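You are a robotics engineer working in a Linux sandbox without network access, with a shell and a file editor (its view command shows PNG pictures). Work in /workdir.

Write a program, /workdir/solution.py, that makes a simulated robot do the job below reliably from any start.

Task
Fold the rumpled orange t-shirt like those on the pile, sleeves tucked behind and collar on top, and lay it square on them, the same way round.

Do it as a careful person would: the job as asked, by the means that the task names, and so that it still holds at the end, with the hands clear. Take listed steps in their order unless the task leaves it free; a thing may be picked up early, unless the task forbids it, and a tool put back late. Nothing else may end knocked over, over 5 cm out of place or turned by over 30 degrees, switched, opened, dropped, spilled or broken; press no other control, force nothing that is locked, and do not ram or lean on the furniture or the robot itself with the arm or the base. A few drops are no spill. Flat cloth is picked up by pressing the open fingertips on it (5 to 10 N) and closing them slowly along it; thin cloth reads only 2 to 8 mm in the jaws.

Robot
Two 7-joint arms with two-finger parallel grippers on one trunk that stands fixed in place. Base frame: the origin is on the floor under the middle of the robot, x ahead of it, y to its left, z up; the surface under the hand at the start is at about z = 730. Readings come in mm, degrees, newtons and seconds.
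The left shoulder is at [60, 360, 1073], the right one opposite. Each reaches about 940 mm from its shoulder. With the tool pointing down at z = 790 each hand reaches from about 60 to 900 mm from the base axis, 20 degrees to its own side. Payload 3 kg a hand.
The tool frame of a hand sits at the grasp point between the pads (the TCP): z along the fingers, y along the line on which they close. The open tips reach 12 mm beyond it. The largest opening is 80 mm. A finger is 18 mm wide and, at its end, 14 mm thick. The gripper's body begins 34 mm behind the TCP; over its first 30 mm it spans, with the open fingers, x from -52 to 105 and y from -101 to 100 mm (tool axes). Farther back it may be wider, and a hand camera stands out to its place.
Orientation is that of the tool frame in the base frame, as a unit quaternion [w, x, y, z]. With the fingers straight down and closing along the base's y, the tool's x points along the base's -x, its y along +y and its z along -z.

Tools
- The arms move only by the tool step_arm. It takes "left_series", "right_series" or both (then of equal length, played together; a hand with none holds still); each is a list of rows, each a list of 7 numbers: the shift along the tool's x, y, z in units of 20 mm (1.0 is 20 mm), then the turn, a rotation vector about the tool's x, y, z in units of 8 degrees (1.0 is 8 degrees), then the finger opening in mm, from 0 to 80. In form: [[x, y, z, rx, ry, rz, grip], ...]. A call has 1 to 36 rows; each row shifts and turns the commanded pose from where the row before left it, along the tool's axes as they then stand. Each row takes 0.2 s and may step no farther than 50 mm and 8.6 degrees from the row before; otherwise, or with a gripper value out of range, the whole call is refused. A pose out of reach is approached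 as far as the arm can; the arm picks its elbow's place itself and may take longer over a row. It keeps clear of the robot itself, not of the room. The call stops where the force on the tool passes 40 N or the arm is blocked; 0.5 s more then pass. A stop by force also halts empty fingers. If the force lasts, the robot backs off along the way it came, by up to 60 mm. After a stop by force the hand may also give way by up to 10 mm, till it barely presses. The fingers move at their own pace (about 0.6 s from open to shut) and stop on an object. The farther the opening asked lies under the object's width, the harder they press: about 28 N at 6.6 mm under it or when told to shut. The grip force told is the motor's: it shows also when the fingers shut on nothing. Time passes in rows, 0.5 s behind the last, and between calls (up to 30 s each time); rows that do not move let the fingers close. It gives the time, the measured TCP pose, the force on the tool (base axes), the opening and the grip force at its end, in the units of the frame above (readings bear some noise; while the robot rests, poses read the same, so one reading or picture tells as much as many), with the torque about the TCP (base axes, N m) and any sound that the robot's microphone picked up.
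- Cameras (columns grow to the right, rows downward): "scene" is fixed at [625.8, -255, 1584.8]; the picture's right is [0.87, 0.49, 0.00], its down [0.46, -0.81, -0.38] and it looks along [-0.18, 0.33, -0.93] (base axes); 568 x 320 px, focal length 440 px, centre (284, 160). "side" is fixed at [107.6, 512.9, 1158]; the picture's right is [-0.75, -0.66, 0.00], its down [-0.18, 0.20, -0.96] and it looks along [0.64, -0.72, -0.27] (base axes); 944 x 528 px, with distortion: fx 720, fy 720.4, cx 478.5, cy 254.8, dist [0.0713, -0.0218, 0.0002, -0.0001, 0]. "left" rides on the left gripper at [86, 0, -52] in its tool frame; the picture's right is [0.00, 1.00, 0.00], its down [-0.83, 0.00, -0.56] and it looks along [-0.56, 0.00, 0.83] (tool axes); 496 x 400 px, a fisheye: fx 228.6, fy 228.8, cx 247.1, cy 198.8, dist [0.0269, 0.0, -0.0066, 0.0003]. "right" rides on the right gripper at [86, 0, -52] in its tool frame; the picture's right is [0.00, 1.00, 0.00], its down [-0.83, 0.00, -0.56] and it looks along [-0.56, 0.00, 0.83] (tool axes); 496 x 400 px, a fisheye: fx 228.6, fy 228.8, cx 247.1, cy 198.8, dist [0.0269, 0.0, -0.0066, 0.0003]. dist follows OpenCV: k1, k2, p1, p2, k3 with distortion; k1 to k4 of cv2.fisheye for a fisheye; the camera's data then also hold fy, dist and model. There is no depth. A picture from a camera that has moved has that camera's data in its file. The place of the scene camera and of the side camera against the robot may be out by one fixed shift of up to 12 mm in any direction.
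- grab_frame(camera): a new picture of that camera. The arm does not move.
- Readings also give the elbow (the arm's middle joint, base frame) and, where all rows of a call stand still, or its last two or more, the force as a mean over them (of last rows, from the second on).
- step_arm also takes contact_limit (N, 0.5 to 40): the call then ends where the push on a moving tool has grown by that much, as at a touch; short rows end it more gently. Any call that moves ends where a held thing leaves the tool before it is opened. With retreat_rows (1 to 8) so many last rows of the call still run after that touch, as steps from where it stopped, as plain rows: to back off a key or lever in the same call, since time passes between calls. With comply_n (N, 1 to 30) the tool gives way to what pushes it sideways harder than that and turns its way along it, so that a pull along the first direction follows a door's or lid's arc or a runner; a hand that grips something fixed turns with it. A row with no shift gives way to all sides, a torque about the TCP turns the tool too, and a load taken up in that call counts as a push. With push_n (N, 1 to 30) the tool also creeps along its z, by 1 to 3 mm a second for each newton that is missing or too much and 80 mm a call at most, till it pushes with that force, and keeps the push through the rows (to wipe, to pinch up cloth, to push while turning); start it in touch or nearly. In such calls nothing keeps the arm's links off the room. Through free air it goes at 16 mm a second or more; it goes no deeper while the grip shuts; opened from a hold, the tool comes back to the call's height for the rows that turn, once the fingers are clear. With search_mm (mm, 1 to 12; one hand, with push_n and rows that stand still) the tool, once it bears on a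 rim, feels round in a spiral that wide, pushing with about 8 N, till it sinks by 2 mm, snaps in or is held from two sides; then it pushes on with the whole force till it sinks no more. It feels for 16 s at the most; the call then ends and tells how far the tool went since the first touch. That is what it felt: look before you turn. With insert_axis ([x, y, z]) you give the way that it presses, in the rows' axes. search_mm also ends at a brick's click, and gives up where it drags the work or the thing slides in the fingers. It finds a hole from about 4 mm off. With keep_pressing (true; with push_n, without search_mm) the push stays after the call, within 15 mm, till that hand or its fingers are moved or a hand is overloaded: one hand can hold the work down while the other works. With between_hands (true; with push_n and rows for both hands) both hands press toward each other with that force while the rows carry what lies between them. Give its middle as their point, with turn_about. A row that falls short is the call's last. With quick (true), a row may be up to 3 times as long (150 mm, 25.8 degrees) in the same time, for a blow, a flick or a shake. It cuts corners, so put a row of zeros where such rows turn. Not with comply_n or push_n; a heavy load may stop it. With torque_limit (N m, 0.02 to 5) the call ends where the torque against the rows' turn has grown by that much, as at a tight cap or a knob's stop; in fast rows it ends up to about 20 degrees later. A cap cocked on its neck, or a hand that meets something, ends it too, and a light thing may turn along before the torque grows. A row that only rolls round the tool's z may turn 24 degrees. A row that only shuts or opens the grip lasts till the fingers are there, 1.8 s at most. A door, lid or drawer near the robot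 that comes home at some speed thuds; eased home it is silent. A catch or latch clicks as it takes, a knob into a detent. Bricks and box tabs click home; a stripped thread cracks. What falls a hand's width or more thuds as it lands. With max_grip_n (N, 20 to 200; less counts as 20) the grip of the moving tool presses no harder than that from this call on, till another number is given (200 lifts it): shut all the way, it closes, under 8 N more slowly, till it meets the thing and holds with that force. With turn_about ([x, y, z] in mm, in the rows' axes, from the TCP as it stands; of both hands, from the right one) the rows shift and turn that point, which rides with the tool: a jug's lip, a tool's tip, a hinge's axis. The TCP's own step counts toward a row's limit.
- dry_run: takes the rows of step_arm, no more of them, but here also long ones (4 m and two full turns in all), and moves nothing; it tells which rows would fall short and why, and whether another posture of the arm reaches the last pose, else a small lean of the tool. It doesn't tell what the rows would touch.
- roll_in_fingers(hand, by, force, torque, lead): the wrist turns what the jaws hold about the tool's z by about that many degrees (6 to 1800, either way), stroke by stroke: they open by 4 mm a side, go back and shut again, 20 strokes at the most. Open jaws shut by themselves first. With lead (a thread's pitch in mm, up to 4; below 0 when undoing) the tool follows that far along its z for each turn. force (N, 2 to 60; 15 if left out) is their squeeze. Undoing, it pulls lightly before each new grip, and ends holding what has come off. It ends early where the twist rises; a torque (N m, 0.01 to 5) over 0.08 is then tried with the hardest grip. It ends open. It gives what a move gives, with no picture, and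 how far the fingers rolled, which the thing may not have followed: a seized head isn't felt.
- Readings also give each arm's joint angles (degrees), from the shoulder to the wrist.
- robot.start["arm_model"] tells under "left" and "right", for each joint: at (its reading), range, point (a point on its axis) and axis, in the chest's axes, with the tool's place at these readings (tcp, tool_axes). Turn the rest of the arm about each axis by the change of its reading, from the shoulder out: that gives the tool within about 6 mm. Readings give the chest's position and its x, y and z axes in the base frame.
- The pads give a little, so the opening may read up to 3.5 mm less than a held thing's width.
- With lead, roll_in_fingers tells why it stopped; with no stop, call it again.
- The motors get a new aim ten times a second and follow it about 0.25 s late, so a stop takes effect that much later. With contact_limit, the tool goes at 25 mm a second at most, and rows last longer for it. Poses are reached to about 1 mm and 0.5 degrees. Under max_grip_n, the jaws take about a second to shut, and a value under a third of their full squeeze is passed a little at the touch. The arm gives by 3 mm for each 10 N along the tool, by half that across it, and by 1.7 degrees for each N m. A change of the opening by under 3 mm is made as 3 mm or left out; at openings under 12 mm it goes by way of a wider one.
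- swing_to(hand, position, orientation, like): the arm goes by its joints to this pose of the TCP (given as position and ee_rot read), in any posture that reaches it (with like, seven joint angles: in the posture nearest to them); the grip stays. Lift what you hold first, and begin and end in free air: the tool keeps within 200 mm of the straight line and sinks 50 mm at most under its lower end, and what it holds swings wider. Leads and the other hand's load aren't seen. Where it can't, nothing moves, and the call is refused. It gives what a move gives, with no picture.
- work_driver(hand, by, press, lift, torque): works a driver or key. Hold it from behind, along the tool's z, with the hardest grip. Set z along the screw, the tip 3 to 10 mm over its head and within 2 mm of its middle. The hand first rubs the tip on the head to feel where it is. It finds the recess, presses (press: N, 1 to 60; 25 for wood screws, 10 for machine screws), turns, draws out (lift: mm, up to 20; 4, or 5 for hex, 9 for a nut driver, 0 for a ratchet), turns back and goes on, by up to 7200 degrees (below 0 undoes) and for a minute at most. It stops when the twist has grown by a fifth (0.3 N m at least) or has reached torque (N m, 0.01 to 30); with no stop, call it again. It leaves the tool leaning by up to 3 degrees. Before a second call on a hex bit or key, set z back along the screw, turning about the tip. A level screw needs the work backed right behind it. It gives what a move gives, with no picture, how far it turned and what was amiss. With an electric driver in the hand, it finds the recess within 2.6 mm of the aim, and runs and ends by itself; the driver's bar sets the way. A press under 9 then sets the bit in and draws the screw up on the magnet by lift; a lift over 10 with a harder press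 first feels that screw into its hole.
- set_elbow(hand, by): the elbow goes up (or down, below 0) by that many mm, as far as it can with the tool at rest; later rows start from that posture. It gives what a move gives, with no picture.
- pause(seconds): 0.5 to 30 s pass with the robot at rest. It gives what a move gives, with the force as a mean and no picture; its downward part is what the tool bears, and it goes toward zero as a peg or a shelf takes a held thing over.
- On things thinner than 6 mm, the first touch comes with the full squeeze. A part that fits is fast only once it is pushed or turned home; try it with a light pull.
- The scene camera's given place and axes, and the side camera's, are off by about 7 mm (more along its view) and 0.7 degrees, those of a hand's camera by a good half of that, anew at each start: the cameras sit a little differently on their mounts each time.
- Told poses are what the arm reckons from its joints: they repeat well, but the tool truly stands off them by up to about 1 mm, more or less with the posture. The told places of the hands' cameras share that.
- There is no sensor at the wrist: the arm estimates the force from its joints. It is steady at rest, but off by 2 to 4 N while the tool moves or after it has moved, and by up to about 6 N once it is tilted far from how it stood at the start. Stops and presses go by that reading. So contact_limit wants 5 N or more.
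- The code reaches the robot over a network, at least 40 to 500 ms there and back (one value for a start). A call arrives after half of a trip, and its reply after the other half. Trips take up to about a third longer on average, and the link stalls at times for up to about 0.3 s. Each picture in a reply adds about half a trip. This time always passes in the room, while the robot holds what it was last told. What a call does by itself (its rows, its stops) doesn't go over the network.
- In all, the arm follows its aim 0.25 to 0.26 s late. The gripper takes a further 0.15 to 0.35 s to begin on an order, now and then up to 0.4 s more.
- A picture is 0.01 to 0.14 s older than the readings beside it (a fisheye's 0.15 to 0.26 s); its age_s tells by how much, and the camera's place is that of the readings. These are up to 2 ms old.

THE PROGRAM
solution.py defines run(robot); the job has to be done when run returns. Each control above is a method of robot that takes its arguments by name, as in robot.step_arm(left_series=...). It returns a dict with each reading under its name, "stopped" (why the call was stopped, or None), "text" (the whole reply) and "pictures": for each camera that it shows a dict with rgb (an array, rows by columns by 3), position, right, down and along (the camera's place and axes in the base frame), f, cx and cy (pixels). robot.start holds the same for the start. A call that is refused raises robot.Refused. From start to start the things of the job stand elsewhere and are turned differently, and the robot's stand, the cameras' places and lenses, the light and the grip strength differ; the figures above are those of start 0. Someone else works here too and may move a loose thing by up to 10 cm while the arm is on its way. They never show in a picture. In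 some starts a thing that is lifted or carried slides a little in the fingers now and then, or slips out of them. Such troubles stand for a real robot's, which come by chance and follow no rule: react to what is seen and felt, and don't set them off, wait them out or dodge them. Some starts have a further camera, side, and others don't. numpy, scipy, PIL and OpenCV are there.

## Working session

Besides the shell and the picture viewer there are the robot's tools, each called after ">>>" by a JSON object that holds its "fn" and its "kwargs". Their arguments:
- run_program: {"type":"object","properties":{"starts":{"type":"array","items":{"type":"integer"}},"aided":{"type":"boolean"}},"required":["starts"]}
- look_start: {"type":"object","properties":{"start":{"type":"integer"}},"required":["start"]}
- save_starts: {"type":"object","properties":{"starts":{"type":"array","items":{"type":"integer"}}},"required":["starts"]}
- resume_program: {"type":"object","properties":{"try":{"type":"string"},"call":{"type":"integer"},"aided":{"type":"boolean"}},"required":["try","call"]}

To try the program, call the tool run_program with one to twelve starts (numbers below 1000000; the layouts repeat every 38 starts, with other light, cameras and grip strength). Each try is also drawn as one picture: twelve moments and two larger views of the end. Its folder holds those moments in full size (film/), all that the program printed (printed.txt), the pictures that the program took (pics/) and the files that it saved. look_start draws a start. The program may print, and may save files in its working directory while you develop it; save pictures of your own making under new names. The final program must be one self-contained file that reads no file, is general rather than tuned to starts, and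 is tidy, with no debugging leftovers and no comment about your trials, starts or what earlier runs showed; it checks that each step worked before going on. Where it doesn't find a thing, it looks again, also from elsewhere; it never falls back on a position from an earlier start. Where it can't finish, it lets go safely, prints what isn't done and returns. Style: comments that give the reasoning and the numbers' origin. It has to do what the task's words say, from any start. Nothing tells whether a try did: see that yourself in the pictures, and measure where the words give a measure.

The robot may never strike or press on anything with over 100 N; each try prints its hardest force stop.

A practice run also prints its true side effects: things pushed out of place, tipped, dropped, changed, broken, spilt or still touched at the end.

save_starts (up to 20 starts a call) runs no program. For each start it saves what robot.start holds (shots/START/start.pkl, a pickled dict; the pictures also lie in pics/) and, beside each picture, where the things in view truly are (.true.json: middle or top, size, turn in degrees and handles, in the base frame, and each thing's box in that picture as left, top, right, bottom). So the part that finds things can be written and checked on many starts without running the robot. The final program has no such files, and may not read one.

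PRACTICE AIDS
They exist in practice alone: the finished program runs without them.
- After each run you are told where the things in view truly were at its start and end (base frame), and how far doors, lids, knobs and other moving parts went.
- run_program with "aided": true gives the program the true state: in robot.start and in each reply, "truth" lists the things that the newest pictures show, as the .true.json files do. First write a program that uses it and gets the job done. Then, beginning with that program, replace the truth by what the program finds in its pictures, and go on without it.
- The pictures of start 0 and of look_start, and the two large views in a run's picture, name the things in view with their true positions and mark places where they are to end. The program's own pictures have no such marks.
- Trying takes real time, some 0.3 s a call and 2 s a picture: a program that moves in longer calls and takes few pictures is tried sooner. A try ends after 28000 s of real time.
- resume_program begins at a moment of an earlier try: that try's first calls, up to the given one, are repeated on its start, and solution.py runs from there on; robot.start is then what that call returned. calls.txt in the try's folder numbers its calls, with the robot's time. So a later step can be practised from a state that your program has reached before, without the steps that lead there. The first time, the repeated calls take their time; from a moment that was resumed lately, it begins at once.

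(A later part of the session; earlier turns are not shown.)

View /workdir/view/m_scene.jpg

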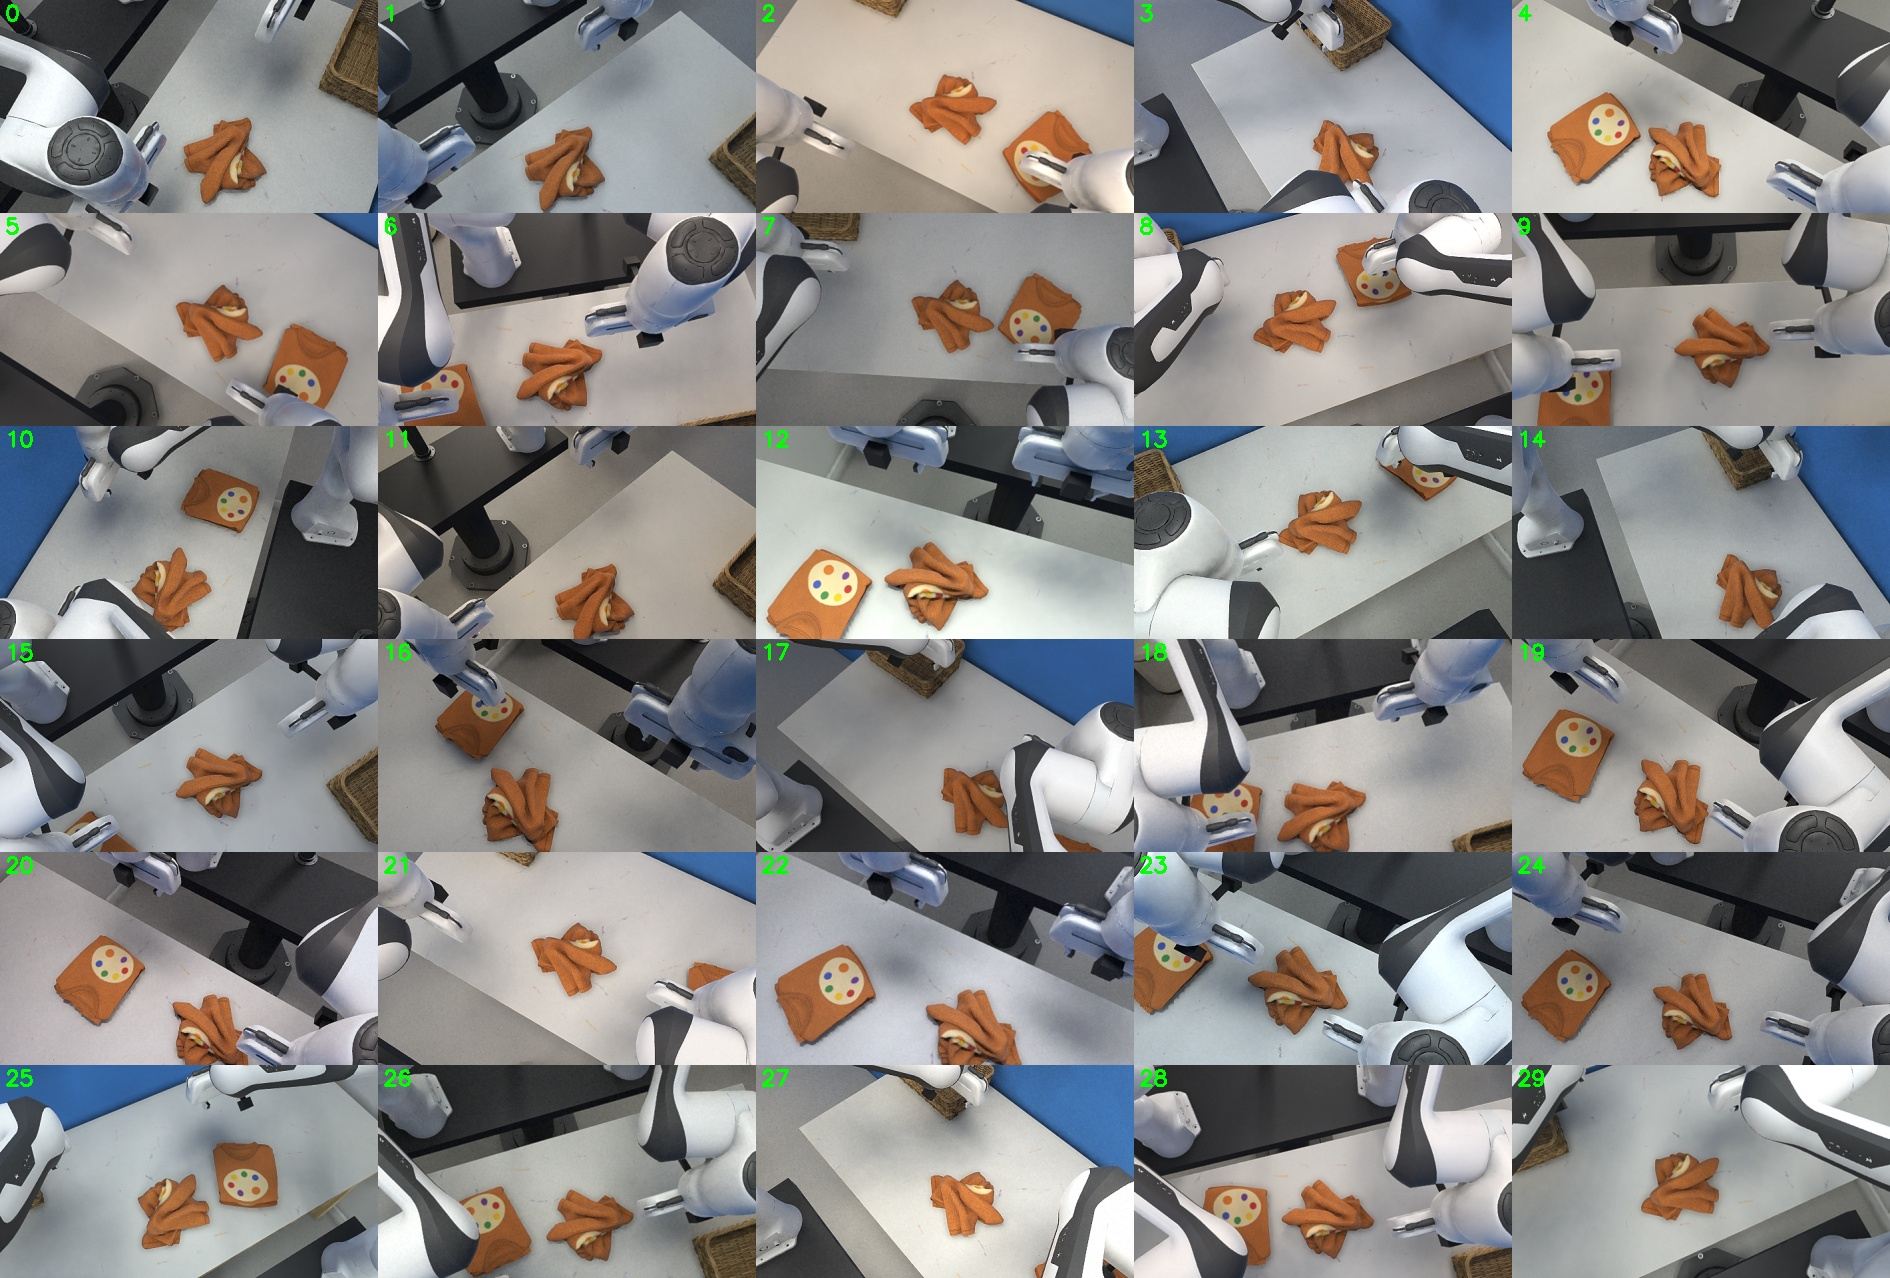

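View /workdir/view/m_side.jpg

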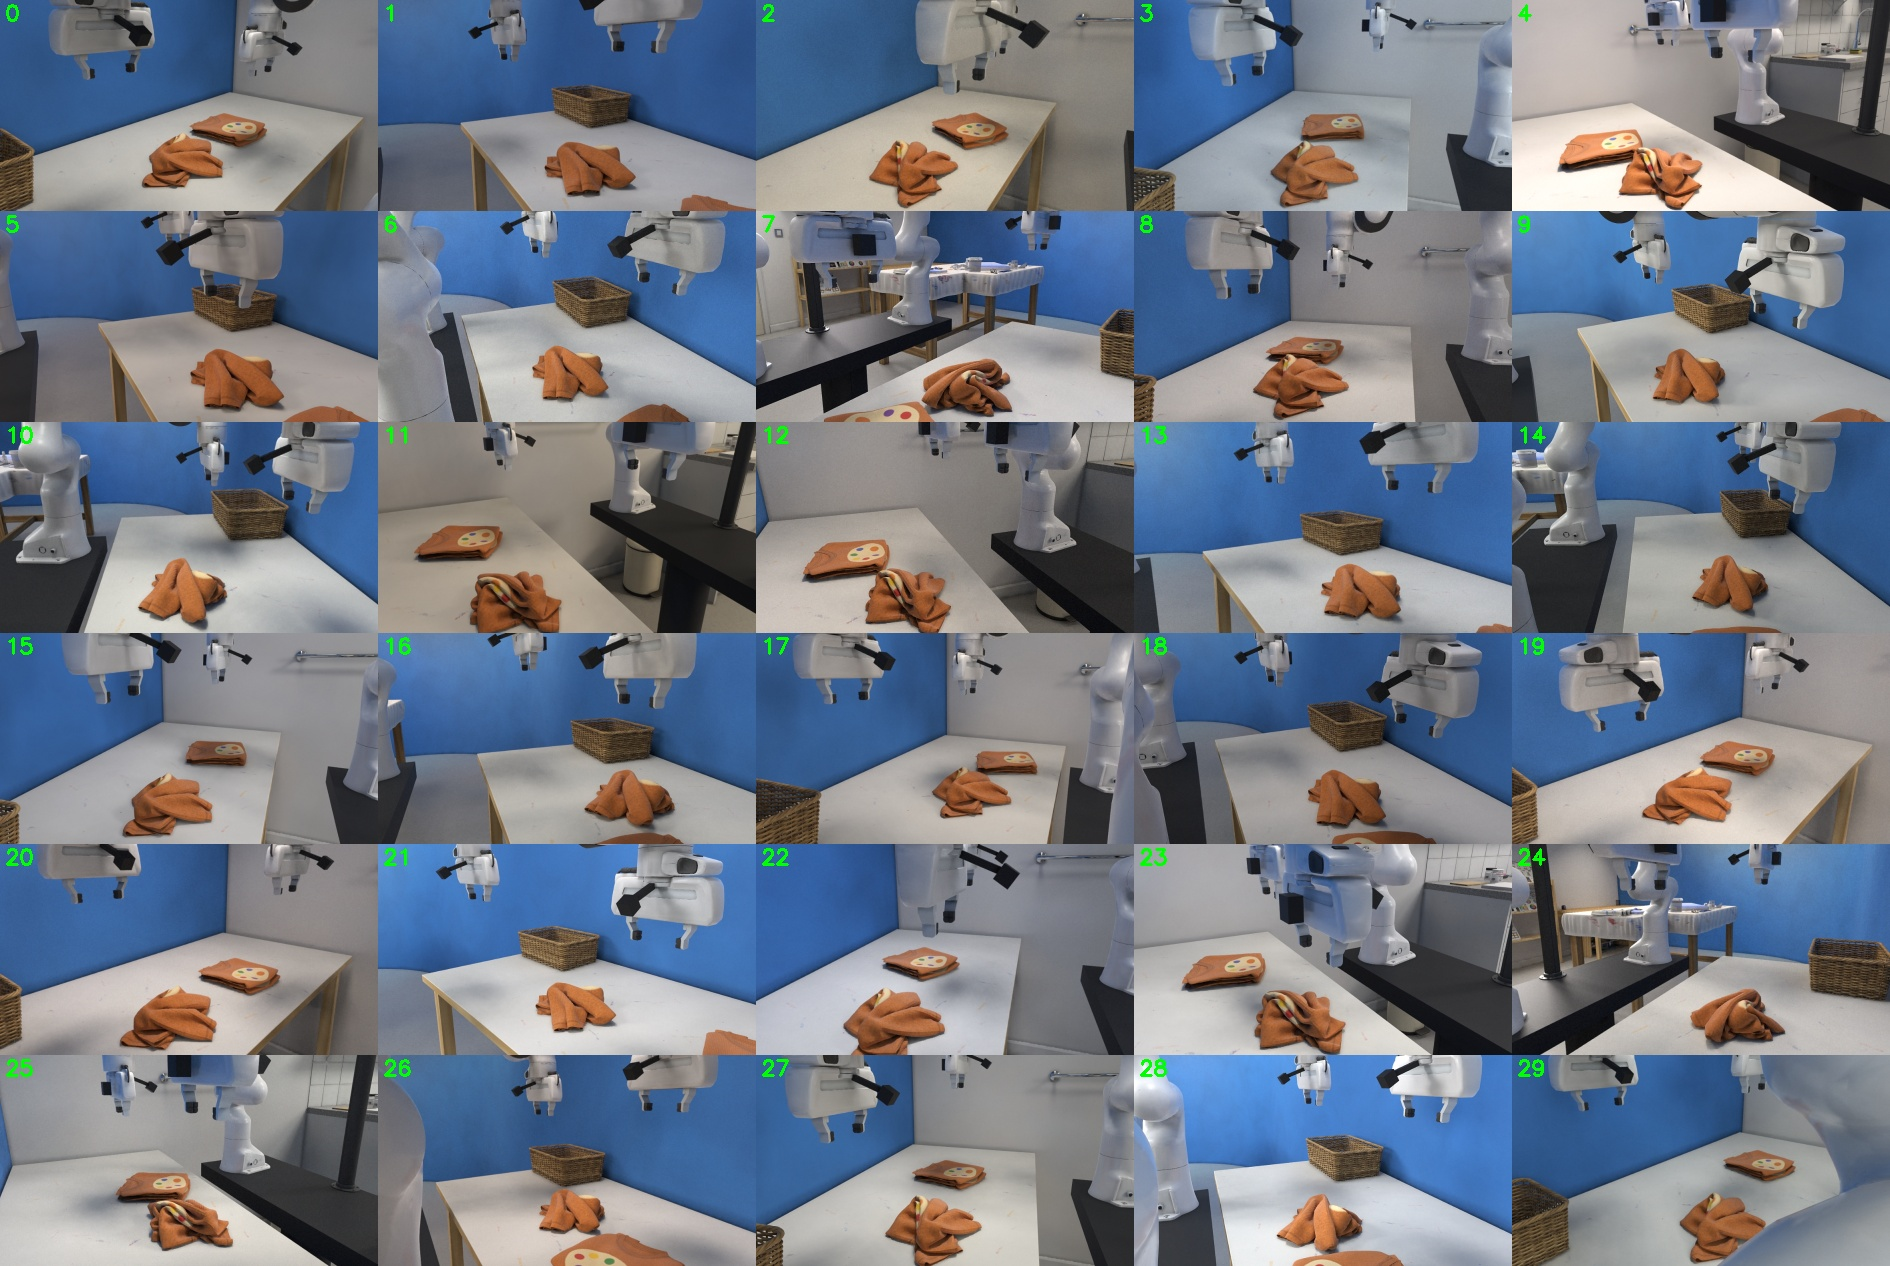

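```bash
cd /workdir; cat > dev/lib0.py <<'E'
import time, pickle, os
import numpy as np, cv2
from scipy.spatial.transform import Rotation as Rot, Slerp
HANDS=('left','right')
def qR(q): return Rot.from_quat([q[1],q[2],q[3],q[0]]).as_matrix()
def Rq(R):
    q=Rot.from_matrix(R).as_quat(); return [float(q[3]),float(q[0]),float(q[1]),float(q[2])]
def rot(axis,deg):
    a=np.array(axis,float); return Rot.from_rotvec(a/np.linalg.norm(a)*np.radians(deg)).as_matrix()
DOWN=np.diag([-1.,1,-1])
def down(yaw=0,pitch=0,roll=0):
    "pitch>0: fingers swing toward the hand's forward (away from its camera)"
    return rot([0,0,1],yaw)@rot([0,1,0],-pitch)@rot([1,0,0],roll)@DOWN
def project(cam,P):
    P=np.asarray(P,float)-cam['position']
    x,y,z=P@cam['right'],P@cam['down'],P@cam['along']
    f=cam['f']; fy=cam.get('fy',f); m=cam.get('model')
    if m=='fisheye':
        r=np.hypot(x,y)+1e-9; t=np.arctan2(r,z); k=cam['dist']
        d=t*(1+k[0]*t**2+k[1]*t**4+k[2]*t**6+k[3]*t**8)
        d=np.where(t<1.4,d,9)
        u,v=d*x/r,d*y/r
    else:
        z=np.maximum(z,1e-3); u,v=x/z,y/z
        if m=='radial':
            k=cam['dist']; r2=np.minimum(u*u+v*v,1.5); g=1+k[0]*r2+k[1]*r2**2+k[4]*r2**3
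            u,v=u*g+2*k[2]*u*v+k[3]*(r2+2*u*u), v*g+k[2]*(r2+2*v*v)+2*k[3]*u*v
    return np.stack([cam['cx']+f*u,cam['cy']+fy*v],-1)
def ortho(cam,z=732,x0=150,x1=1100,y0=-800,y1=700,s=2.):
    xs=np.arange(x1,x0,-s); ys=np.arange(y1,y0,-s)
    X,Y=np.meshgrid(xs,ys,indexing='ij')
    uv=project(cam,np.stack([X,Y,np.full_like(X,z)],-1)).astype(np.float32)
    return cv2.remap(cam['rgb'],uv[...,0],uv[...,1],cv2.INTER_CUBIC)
class Bot:
    def __init__(s,robot):
        s.r=robot; s.last=robot.start; s.log=[]; s.t0=time.time()
        s.grip={h:(80. if s.last[h+'_grip_width']>70 else (0. if s.last[h+'_grasp_force']>5 else s.last[h+'_grip_width'])) for h in HANDS}
        s.n=0
    def p(s,h): return np.array(s.last[h+'_position'],float)
    def R(s,h): return qR(s.last[h+'_ee_rot'])
    def took(s,rep,what):
        s.last=rep
        print(f"[{time.time()-s.t0:.0f}s t={rep['t']}] {what} stop={rep['stopped']} pics={list(rep.get('pictures',{}))}",
              *[f"| {h[0]} {rep[h+'_position']} F{rep[h+'_wrist_force']} w{rep[h+'_grip_width']} g{rep[h+'_grasp_force']}" for h in HANDS],flush=True)
        return rep
    def play(s,paths,**kw):
        n=max(len(v) for v in paths.values())
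        for i in range(0,n,36):
            a={}
            for h,path in paths.items():
                path=list(path)+[path[-1]]*(n-len(path))
                p,R=s.p(h),s.R(h); rows=[]
                for q,Q,g in path[i:i+36]:
                    rows.append([*map(float,R.T@(q-p)/20),*map(float,np.degrees(Rot.from_matrix(R.T@Q).as_rotvec())/8),float(g)])
                    p,R=q,Q; s.grip[h]=g
                a[h+'_series']=rows
            rep=s.took(s.r.step_arm(**a,**kw),f'step {len(rows)} {kw}')
            if rep['stopped']: break
        return rep
    def move(s,step=45,hold=0,turn=8,**goals):
        kw={k:goals.pop(k) for k in list(goals) if k not in HANDS}
        ways={h:(g if isinstance(g,list) else [g]) for h,g in goals.items()}
        paths={h:[] for h in ways}; cur={h:(s.p(h),s.R(h),s.grip[h]) for h in ways}
        for i in range(max(len(w) for w in ways.values())):
            nxt={}; n=1
            for h,w in ways.items():
                g=w[min(i,len(w)-1)]; g=tuple(g)+(None,)*(3-len(g))
                nxt[h]=tuple(c if v is None else (np.array(v,float) if k<2 else v) for k,(c,v) in enumerate(zip(cur[h],g)))
                n=max(n,int(np.ceil(np.linalg.norm(nxt[h][0]-cur[h][0])/step)),int(np.ceil(np.degrees(Rot.from_matrix(cur[h][1].T@nxt[h][1]).magnitude())/turn)))
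            for h in ways:
                (p,R,_),(q,Q,g)=cur[h],nxt[h]; rv=Rot.from_matrix(R.T@Q).as_rotvec()
                paths[h]+=[(p+(q-p)*k/n,R@Rot.from_rotvec(rv*k/n).as_matrix(),g) for k in range(1,n+1)]
            cur=nxt
        for h in paths: paths[h]+=[paths[h][-1]]*hold
        return s.play(paths,**kw)
    def pic(s,cam,tag=''):
        rep=s.r.grab_frame(camera=cam); c=rep['pictures'][cam]
        s.n+=1
        pickle.dump(dict(cam=c,truth=rep.get('truth'),read={k:v for k,v in s.last.items() if k not in('pictures','text')}),open(f'p{s.n:03d}_{cam}_{tag}.pkl','wb'))
        for t in rep.get('truth',[]) or []:
            if t['name']=='orange t-shirt': print('   truth',{k:v for k,v in t.items() if k not in('name','box')})
        print(f'[{time.time()-s.t0:.0f}s] pic',cam,tag,flush=True)
        return c
E
cat dev/lib0.py > solution.py; cat >> solution.py <<'E'
def run(robot):
    print(os.getcwd(), os.listdir('.'), os.path.exists('/workdir/dev'), os.cpu_count())
    print([a for a in dir(robot) if not a.startswith('_')])
    b=Bot(robot)
    b.move(left=([600,100,1300],down(0,-20)),right=([650,-350,1300],down(0,-20)))
    print(b.last['text'])
    b.pic('left'); b.pic('right')
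    b.move(left=([600,300,1200],down(0,0)),right=([720,-355,950],down(0,-20)))
    b.pic('right','pile')
    b.move(right=([690,-54,950],down(0,-20)))
    b.pic('right','heap')
    b.move(right=([630,-160,850],down(90,0)))
    b.move(right=([630,-160,745],None),contact_limit=6)
    print(b.last['text'])
    b.move(right=(None,None,0),hold=4)
    b.pic('side')
    b.move(right=([630,-100,1350],None),hold=3)
    b.pic('side'); b.pic('scene')
    b.move(left=([550,350,1050],down(-90,50)))
    b.pic('left');b.pic('right')
E
```

```text
(no output)
```

>>> {"fn": "run_program", "kwargs": {"starts": [0], "aided": true}}

```text
start 0: the program ran to its end; ended at 33 s after 17 calls; force stops 0; side effects: shirt is still touched; picture: runs/004_start0/film.png
truly, at the start (base frame, mm): orange t-shirt middle [641.0, -54.0, 756.0], its own corners (two of the hem, then the upper outer ends) [[585.0, -73.0, 736.0], [614.0, -28.0, 732.0], [649.0, -88.0, 731.0], [650.0, 91.0, 737.0]], the middle of its top edge [684.0, -19.0, 732.0], 20% lying open; folded orange t-shirt middle [686.0, -355.0, 761.0], turned -89.0 degrees; folded orange t-shirt middle [684.0, -363.0, 740.0], turned -92.0 degrees
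truly, at the end (base frame, mm): orange t-shirt middle [634.0, -67.0, 1174.0], its own corners (two of the hem, then the upper outer ends) [[538.0, -65.0, 1024.0], [631.0, -98.0, 1222.0], [628.0, -92.0, 1178.0], [619.0, -48.0, 934.0]], the middle of its top edge [671.0, -96.0, 1084.0], 11% lying open
: 79.9
right_grasp_force: 0.1
right_joint angles: [4.8, 42.0, 13.5, 112.1, -18.8, 27.8, -58.2]
right_elbow: [329.0, -318.0, 1254.0]
right joints allow a turn about the tool's z of: [220.0, -170.0]
chest position: [-0.4, 0.0, 1072.7]
chest axes: [[1.0, 0.0, 0.0001], [0.0, 1.0, 0.0], [-0.0001, 0.0, 1.0]]
[39s t=22.0] step 5 {} stop=None pics=[] | l [599.4, 299.8, 1200.3] F[-0.3, -1.4, -2.8] w79.9 g0.0 | r [629.4, -160.5, 745.4] F[2.0, 0.7, 1.3] w4.3 g27.9
   truth {'centre': [641.0, -55.0, 756.0], 'corners': [[758.0, -28.0, 733.0], [639.0, 95.0, 738.0], [515.0, -79.0, 735.0], [630.0, -188.0, 761.0]], 'top_z': 809.0, 'own_corners': [[584.0, -73.0, 736.0], [614.0, -28.0, 732.0], [648.0, -88.0, 731.0], [650.0, 91.0, 737.0]], 'lies_open': 0.2, 'neck': [684.0, -19.0, 732.0]}
[42s] pic side 
[66s t=26.6] step 17 {} stop=None pics=[] | l [599.4, 300.4, 1200.4] F[0.0, -1.6, -3.0] w79.9 g0.2 | r [630.2, -98.9, 1342.9] F[1.6, -0.9, -0.2] w4.3 g27.6
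   truth {'centre': [632.0, -66.0, 1174.0], 'corners': [[703.0, -5.0, 1070.0], [530.0, -57.0, 1033.0], [537.0, -78.0, 1072.0], [693.0, -148.0, 1154.0]], 'top_z': 1370.0, 'own_corners': [[534.0, -63.0, 1025.0], [630.0, -98.0, 1222.0], [626.0, -92.0, 1178.0], [613.0, -45.0, 935.0]], 'lies_open': 0.11, 'neck': [667.0, -96.0, 1084.0]}
[69s] pic side 
   truth {'centre': [635.0, -67.0, 1174.0], 'corners': [[706.0, -6.0, 1071.0], [615.0, 1.0, 1070.0], [541.0, -81.0, 1071.0], [694.0, -148.0, 1154.0]], 'top_z': 1369.0, 'own_corners': [[540.0, -66.0, 1023.0], [631.0, -98.0, 1222.0], [628.0, -92.0, 1178.0], [621.0, -48.0, 934.0]], 'lies_open': 0.11, 'neck': [672.0, -97.0, 1084.0]}
[73s] pic scene 
[93s t=31.2] step 13 {} stop=None pics=[] | l [549.9, 349.0, 1050.1] F[0.5, -2.0, -0.4] w79.9 g0.0 | r [630.1, -99.1, 1342.6] F[1.8, -0.9, -1.1] w4.3 g27.8
   truth {'centre': [634.0, -67.0, 1174.0], 'corners': [[705.0, -6.0, 1071.0], [614.0, 1.0, 1070.0], [540.0, -80.0, 1071.0], [694.0, -148.0, 1154.0]], 'top_z': 1369.0, 'own_corners': [[538.0, -65.0, 1024.0], [631.0, -98.0, 1222.0], [628.0, -92.0, 1178.0], [619.0, -48.0, 934.0]], 'lies_open': 0.11, 'neck': [670.0, -97.0, 1084.0]}
[96s] pic left 
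   truth {'centre': [634.0, -67.0, 1174.0], 'corners': [[706.0, -6.0, 1071.0], [614.0, 1.0, 1070.0], [540.0, -79.0, 1071.0], [694.0, -148.0, 1154.0]], 'top_z': 1369.0, 'own_corners': [[539.0, -64.0, 1024.0], [631.0, -98.0, 1222.0], [628.0, -92.0, 1178.0], [619.0, -48.0, 934.0]], 'lies_open': 0.11, 'neck': [671.0, -96.0, 1084.0]}
[100s] pic right
```

```bash
cd /workdir; ls -R runs/004_start0 | head -60; head -c 5000 runs/004_start0/printed.txt; cat runs/004_start0/calls.txt
```

```text
runs/004_start0:
calls.txt
film
film.png
p001_left_.pkl
p002_right_.pkl
p003_right_pile.pkl
p004_right_heap.pkl
p005_side_.pkl
p006_side_.pkl
p007_scene_.pkl
p008_left_.pkl
p009_right_.pkl
pics
printed.txt
solution.py

runs/004_start0/film:
00_0s.png
01_7s.png
02_7s.png
03_13s.png
04_13s.png
05_19s.png
06_19s.png
07_27s.png
08_27s.png
09_28s.png
10_28s.png
11_33s.png

runs/004_start0/pics:
000_left.json
000_left.png
000_right.json
000_right.png
000_scene.json
000_scene.png
000_side.json
000_side.png
002_left.json
002_left.png
003_right.json
003_right.png
006_right.json
006_right.png
008_right.json
008_right.png
014_side.json
014_side.png
017_side.json
017_side.png
018_scene.json
018_scene.png
020_left.json
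020_left.png
021_right.json
021_right.png
/workdir/runs/004_start0 ['.link', 'solution.py', 'printed.txt', 'pics'] True 2
['Refused', 'start']
[2s t=2.8] step 8 {} stop=None pics=[] | l [599.9, 105.9, 1285.4] F[-1.1, -1.1, -0.4] w79.9 g0.0 | r [643.8, -345.9, 1287.3] F[1.3, -1.1, 1.9] w79.9 g0.1
t: 2.8
left_position: [599.9, 105.9, 1285.4]
left_ee_rot: [-0.163, 0.0, 0.987, 0.001]
left_wrist_force: [-1.1, -1.1, -0.4]
left_ft_torque: [0.08, -0.12, -0.01]
left_grip_width: 79.9
left_grasp_force: 0.0
left_joint angles: [18.8, 38.4, 9.3, 26.8, 3.4, 132.0, 28.8]
left_elbow: [301.9, 264.0, 1270.0]
left hand out of reach, approached as far as the arm can: row 8 (row 8: the arm is stretched; short by 15.0 mm and 1.0 degrees)
right_position: [643.8, -345.9, 1287.3]
right_ee_rot: [-0.167, -0.001, 0.986, 0.001]
right_wrist_force: [1.3, -1.1, 1.9]
right_ft_torque: [0.13, 0.22, -0.2]
right_grip_width: 79.9
right_grasp_force: 0.1
right_joint angles: [1.2, 34.8, 0.0, 32.0, 0.7, 132.3, 1.3]
right_elbow: [308.1, -355.0, 1285.0]
right hand out of reach, approached as far as the arm can: row 8 (row 8: the arm is stretched; short by 15.0 mm and 1.0 degrees)
left joints allow a turn about the tool's z of: [240.0, -90.0]
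right joints allow a turn about the tool's z of: [120.0, -220.0]
chest position: [-0.2, 0.0, 1072.7]
chest axes: [[1.0, 0.0, -0.0001], [0.0, 1.0, 0.0], [0.0001, 0.0, 1.0]]
   truth {'centre': [641.0, -54.0, 756.0], 'corners': [[758.0, -28.0, 733.0], [639.0, 95.0, 738.0], [515.0, -78.0, 735.0], [638.0, -188.0, 760.0]], 'top_z': 810.0, 'own_corners': [[585.0, -73.0, 736.0], [614.0, -28.0, 732.0], [649.0, -88.0, 731.0], [650.0, 91.0, 737.0]], 'lies_open': 0.2, 'neck': [684.0, -19.0, 732.0]}
[3s] pic left 
   truth {'centre': [641.0, -54.0, 756.0], 'corners': [[758.0, -28.0, 733.0], [639.0, 95.0, 738.0], [515.0, -78.0, 735.0], [638.0, -188.0, 760.0]], 'top_z': 810.0, 'own_corners': [[585.0, -73.0, 736.0], [614.0, -28.0, 732.0], [649.0, -88.0, 731.0], [650.0, 91.0, 737.0]], 'lies_open': 0.2, 'neck': [684.0, -19.0, 732.0]}
[4s] pic right 
[6s t=6.9] step 8 {} stop=None pics=[] | l [599.6, 300.0, 1200.3] F[0.0, -4.3, -1.9] w79.9 g0.0 | r [720.6, -355.0, 950.2] F[1.3, -0.8, 0.8] w79.9 g0.0
   truth {'centre': [641.0, -54.0, 756.0], 'corners': [[758.0, -28.0, 733.0], [639.0, 95.0, 738.0], [515.0, -78.0, 735.0], [638.0, -188.0, 760.0]], 'top_z': 810.0, 'own_corners': [[585.0, -73.0, 736.0], [614.0, -28.0, 732.0], [649.0, -88.0, 731.0], [650.0, 91.0, 737.0]], 'lies_open': 0.2, 'neck': [684.0, -19.0, 732.0]}
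[7s] pic right pile
[8s t=9.7] step 7 {} stop=None pics=[] | l [599.3, 299.6, 1200.3] F[0.6, -3.1, -1.9] w79.9 g0.1 | r [688.7, -54.7, 950.3] F[1.2, -0.6, -0.4] w79.9 g0.2
   truth {'centre': [641.0, -54.0, 756.0], 'corners': [[758.0, -28.0, 733.0], [639.0, 95.0, 738.0], [515.0, -78.0, 735.0], [638.0, -188.0, 760.0]], 'top_z': 810.0, 'own_corners': [[585.0, -73.0, 736.0], [614.0, -28.0, 732.0], [649.0, -88.0, 731.0], [650.0, 91.0, 737.0]], 'lies_open': 0.2, 'neck': [684.0, -19.0, 732.0]}
[9s] pic right heap
[11s t=13.4] step 12 {} stop=None pics=[] | l [599.6, 299.9, 1200.2] F[-0.5, -0.7, -3.2] w79.9 g0.1 | r [630.4, -159.1, 849.7] F[0.7, 1.7, 1.9] w79.9 g0.0
[21s t=18.6] step 3 {'contact_limit': 6} stop=None pics=[] | l [599.3, 299.8, 1200.4] F[-0.3, -1.4, -2.8] w79.9 g0.1 | r [629.1, -160.8, 745.2] F[1.1, -0.3, 0.8] w79.9 g0.1
t: 18.6
left_position: [599.3, 299.8, 1200.4]
left_ee_rot: [-0.002, 0.002, 1.0, -0.001]
left_wrist_force: [-0.3, -1.4, -2.8]
left_ft_torque: [0.12, 0.0, 0.01]
left_grip_width: 79.9
left_grasp_force: 0.1
left_joint angles: [9.6, -3.5, -3.1, 103.6, -0.1, 80.2, 6.3]
left_elbow: [122.9, 354.0, 1393.2]
right_position: [629.1, -160.8, 745.2]
right_ee_rot: [0.002, -0.706, 0.708, 0.002]
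right_wrist_force: [1.1, -0.3, 0.8]
right_ft_torque: [0.09, 0.16, -0.12]
right_grip_width: 79.9
right_grasp_force: 0.1
right_joint angles: [4.8, 42.0, 13.5, 112.1, -18.8, 27.8, -58.2]
right_elbow: [329.0, -318.0, 1254.0]
right joints allow a turn about the tool's z of: [220.0, -170.0]
chest position: [-0.4, 0.0, 1072.7]
chest axes: [[1.0, 0.0, 0.0001], [0.0, 1.0, 0.0], [-0.0001, 0.0, 1.0]]
[39s t=22.0] step 5 {} stop=None pics=[] | l [599.4, 299.8, 1200.3] F[-0.3, -1.4, -2.8] w79.9 g0.0 | r [629.4, -160.5, 745.4] F[2.0, 0.7, 1.3] w4.3 g27.9
   truth {'centre': [641.0, -55.0, 756.0], 'corners': [[758.0, -28.0, 733.0], [639.0, 95.0, 738.0], [515.0, -79.0, 735.0], [630.0, -188.0, 761.0]], 'top_z': 809.0, 'own_corners': [[584.0, -73.0, 736.0], [614.0, -28.0, 732.0], [648.0, -88.0, 731.0], [650.0, 91.0, 737.0]], 'lies_open': 0.2, 'neck': [684.0, -19.0, 732.0]}
[42s] pic side 
[66s t=26.6] step 17 {} stop=None pics=[] | l [599.4, 300.4, 1200.4] F[0.0, -1.6, -3.0] w79.9 g0.2 | r [630.2, -98.9, 1342.9] F[1.6, -0.9, -0.2] w4.3 g27.6
   truth {'centre': [632.0, -66.0, 1174.0], 'corners': [[703.0, -5.0, 1070.0], [530.0, -57.0, 1033.0], [537.0, -78.0, 1072.0], [693.0, -148.0, 1154.0]], 'top_z': 1370.0, 'own_corners': [[534.0, -63.0, 1025.0], [630.0, -98.0, 1222.0], [626.0, -91 2.8 s step_arm
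2 3.2 s grab_frame
3 3.8 s grab_frame
4 6.9 s step_arm
5 7.2 s grab_frame
6 9.7 s step_arm
7 10.0 s grab_frame
8 13.4 s step_arm
9 18.6 s step_arm
10 22.0 s step_arm
11 22.4 s grab_frame
12 26.6 s step_arm
13 27.0 s grab_frame
14 27.6 s grab_frame
15 31.2 s step_arm
16 31.6 s grab_frame
17 32.2 s grab_frame
```

View /workdir/runs/004_start0/film.png

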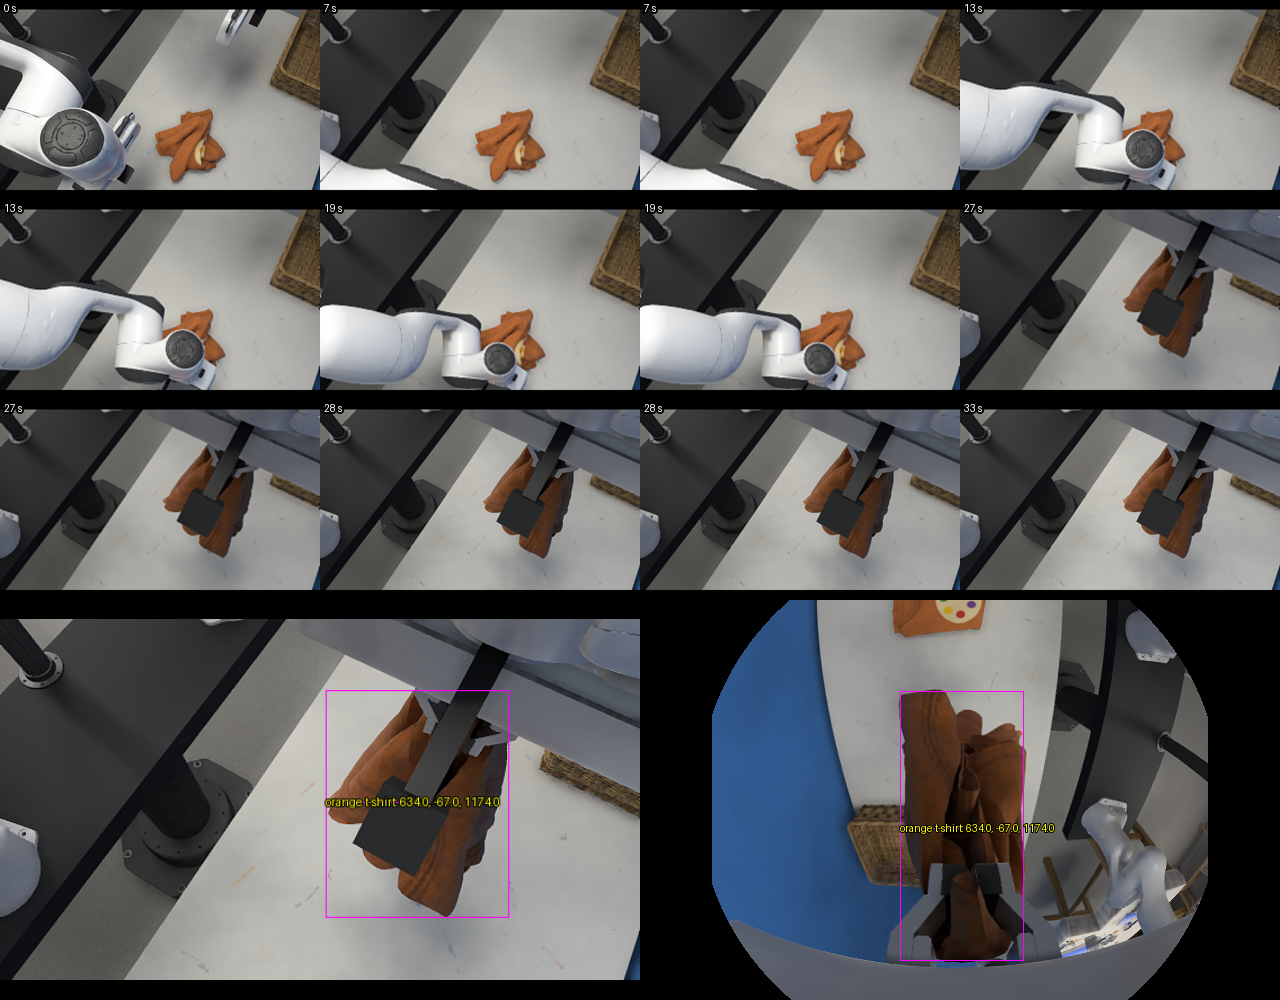

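```bash
cd /workdir; cat > dev/v1.py <<'E'
import sys; sys.path.insert(0,'dev')
from lib0 import *
r='runs/004_start0/'
L=lambda n: pickle.load(open(r+n,'rb'))['cam']
a=[cv2.resize(L(n)['rgb'],None,fx=1.5,fy=1.5,interpolation=cv2.INTER_CUBIC) for n in ('p003_right_pile.pkl','p004_right_heap.pkl','p008_left_.pkl','p009_right_.pkl')]
cv2.imwrite('view/a.jpg',np.vstack([np.hstack(a[:2]),np.hstack(a[2:])])[:,:,::-1])
o=np.hstack([ortho(L('p003_right_pile.pkl'),771,520,860,-520,-190,.5),ortho(L('p004_right_heap.pkl'),755,470,810,-220,110,.5)])
cv2.imwrite('view/b.jpg',o[:,:,::-1])
cv2.imwrite('view/c.jpg',ortho(L('p001_left_.pkl'),730,0,1200,-1000,1000,1.5)[:,:,::-1])
E
python3 dev/v1.py
```

```text
(no output)
```

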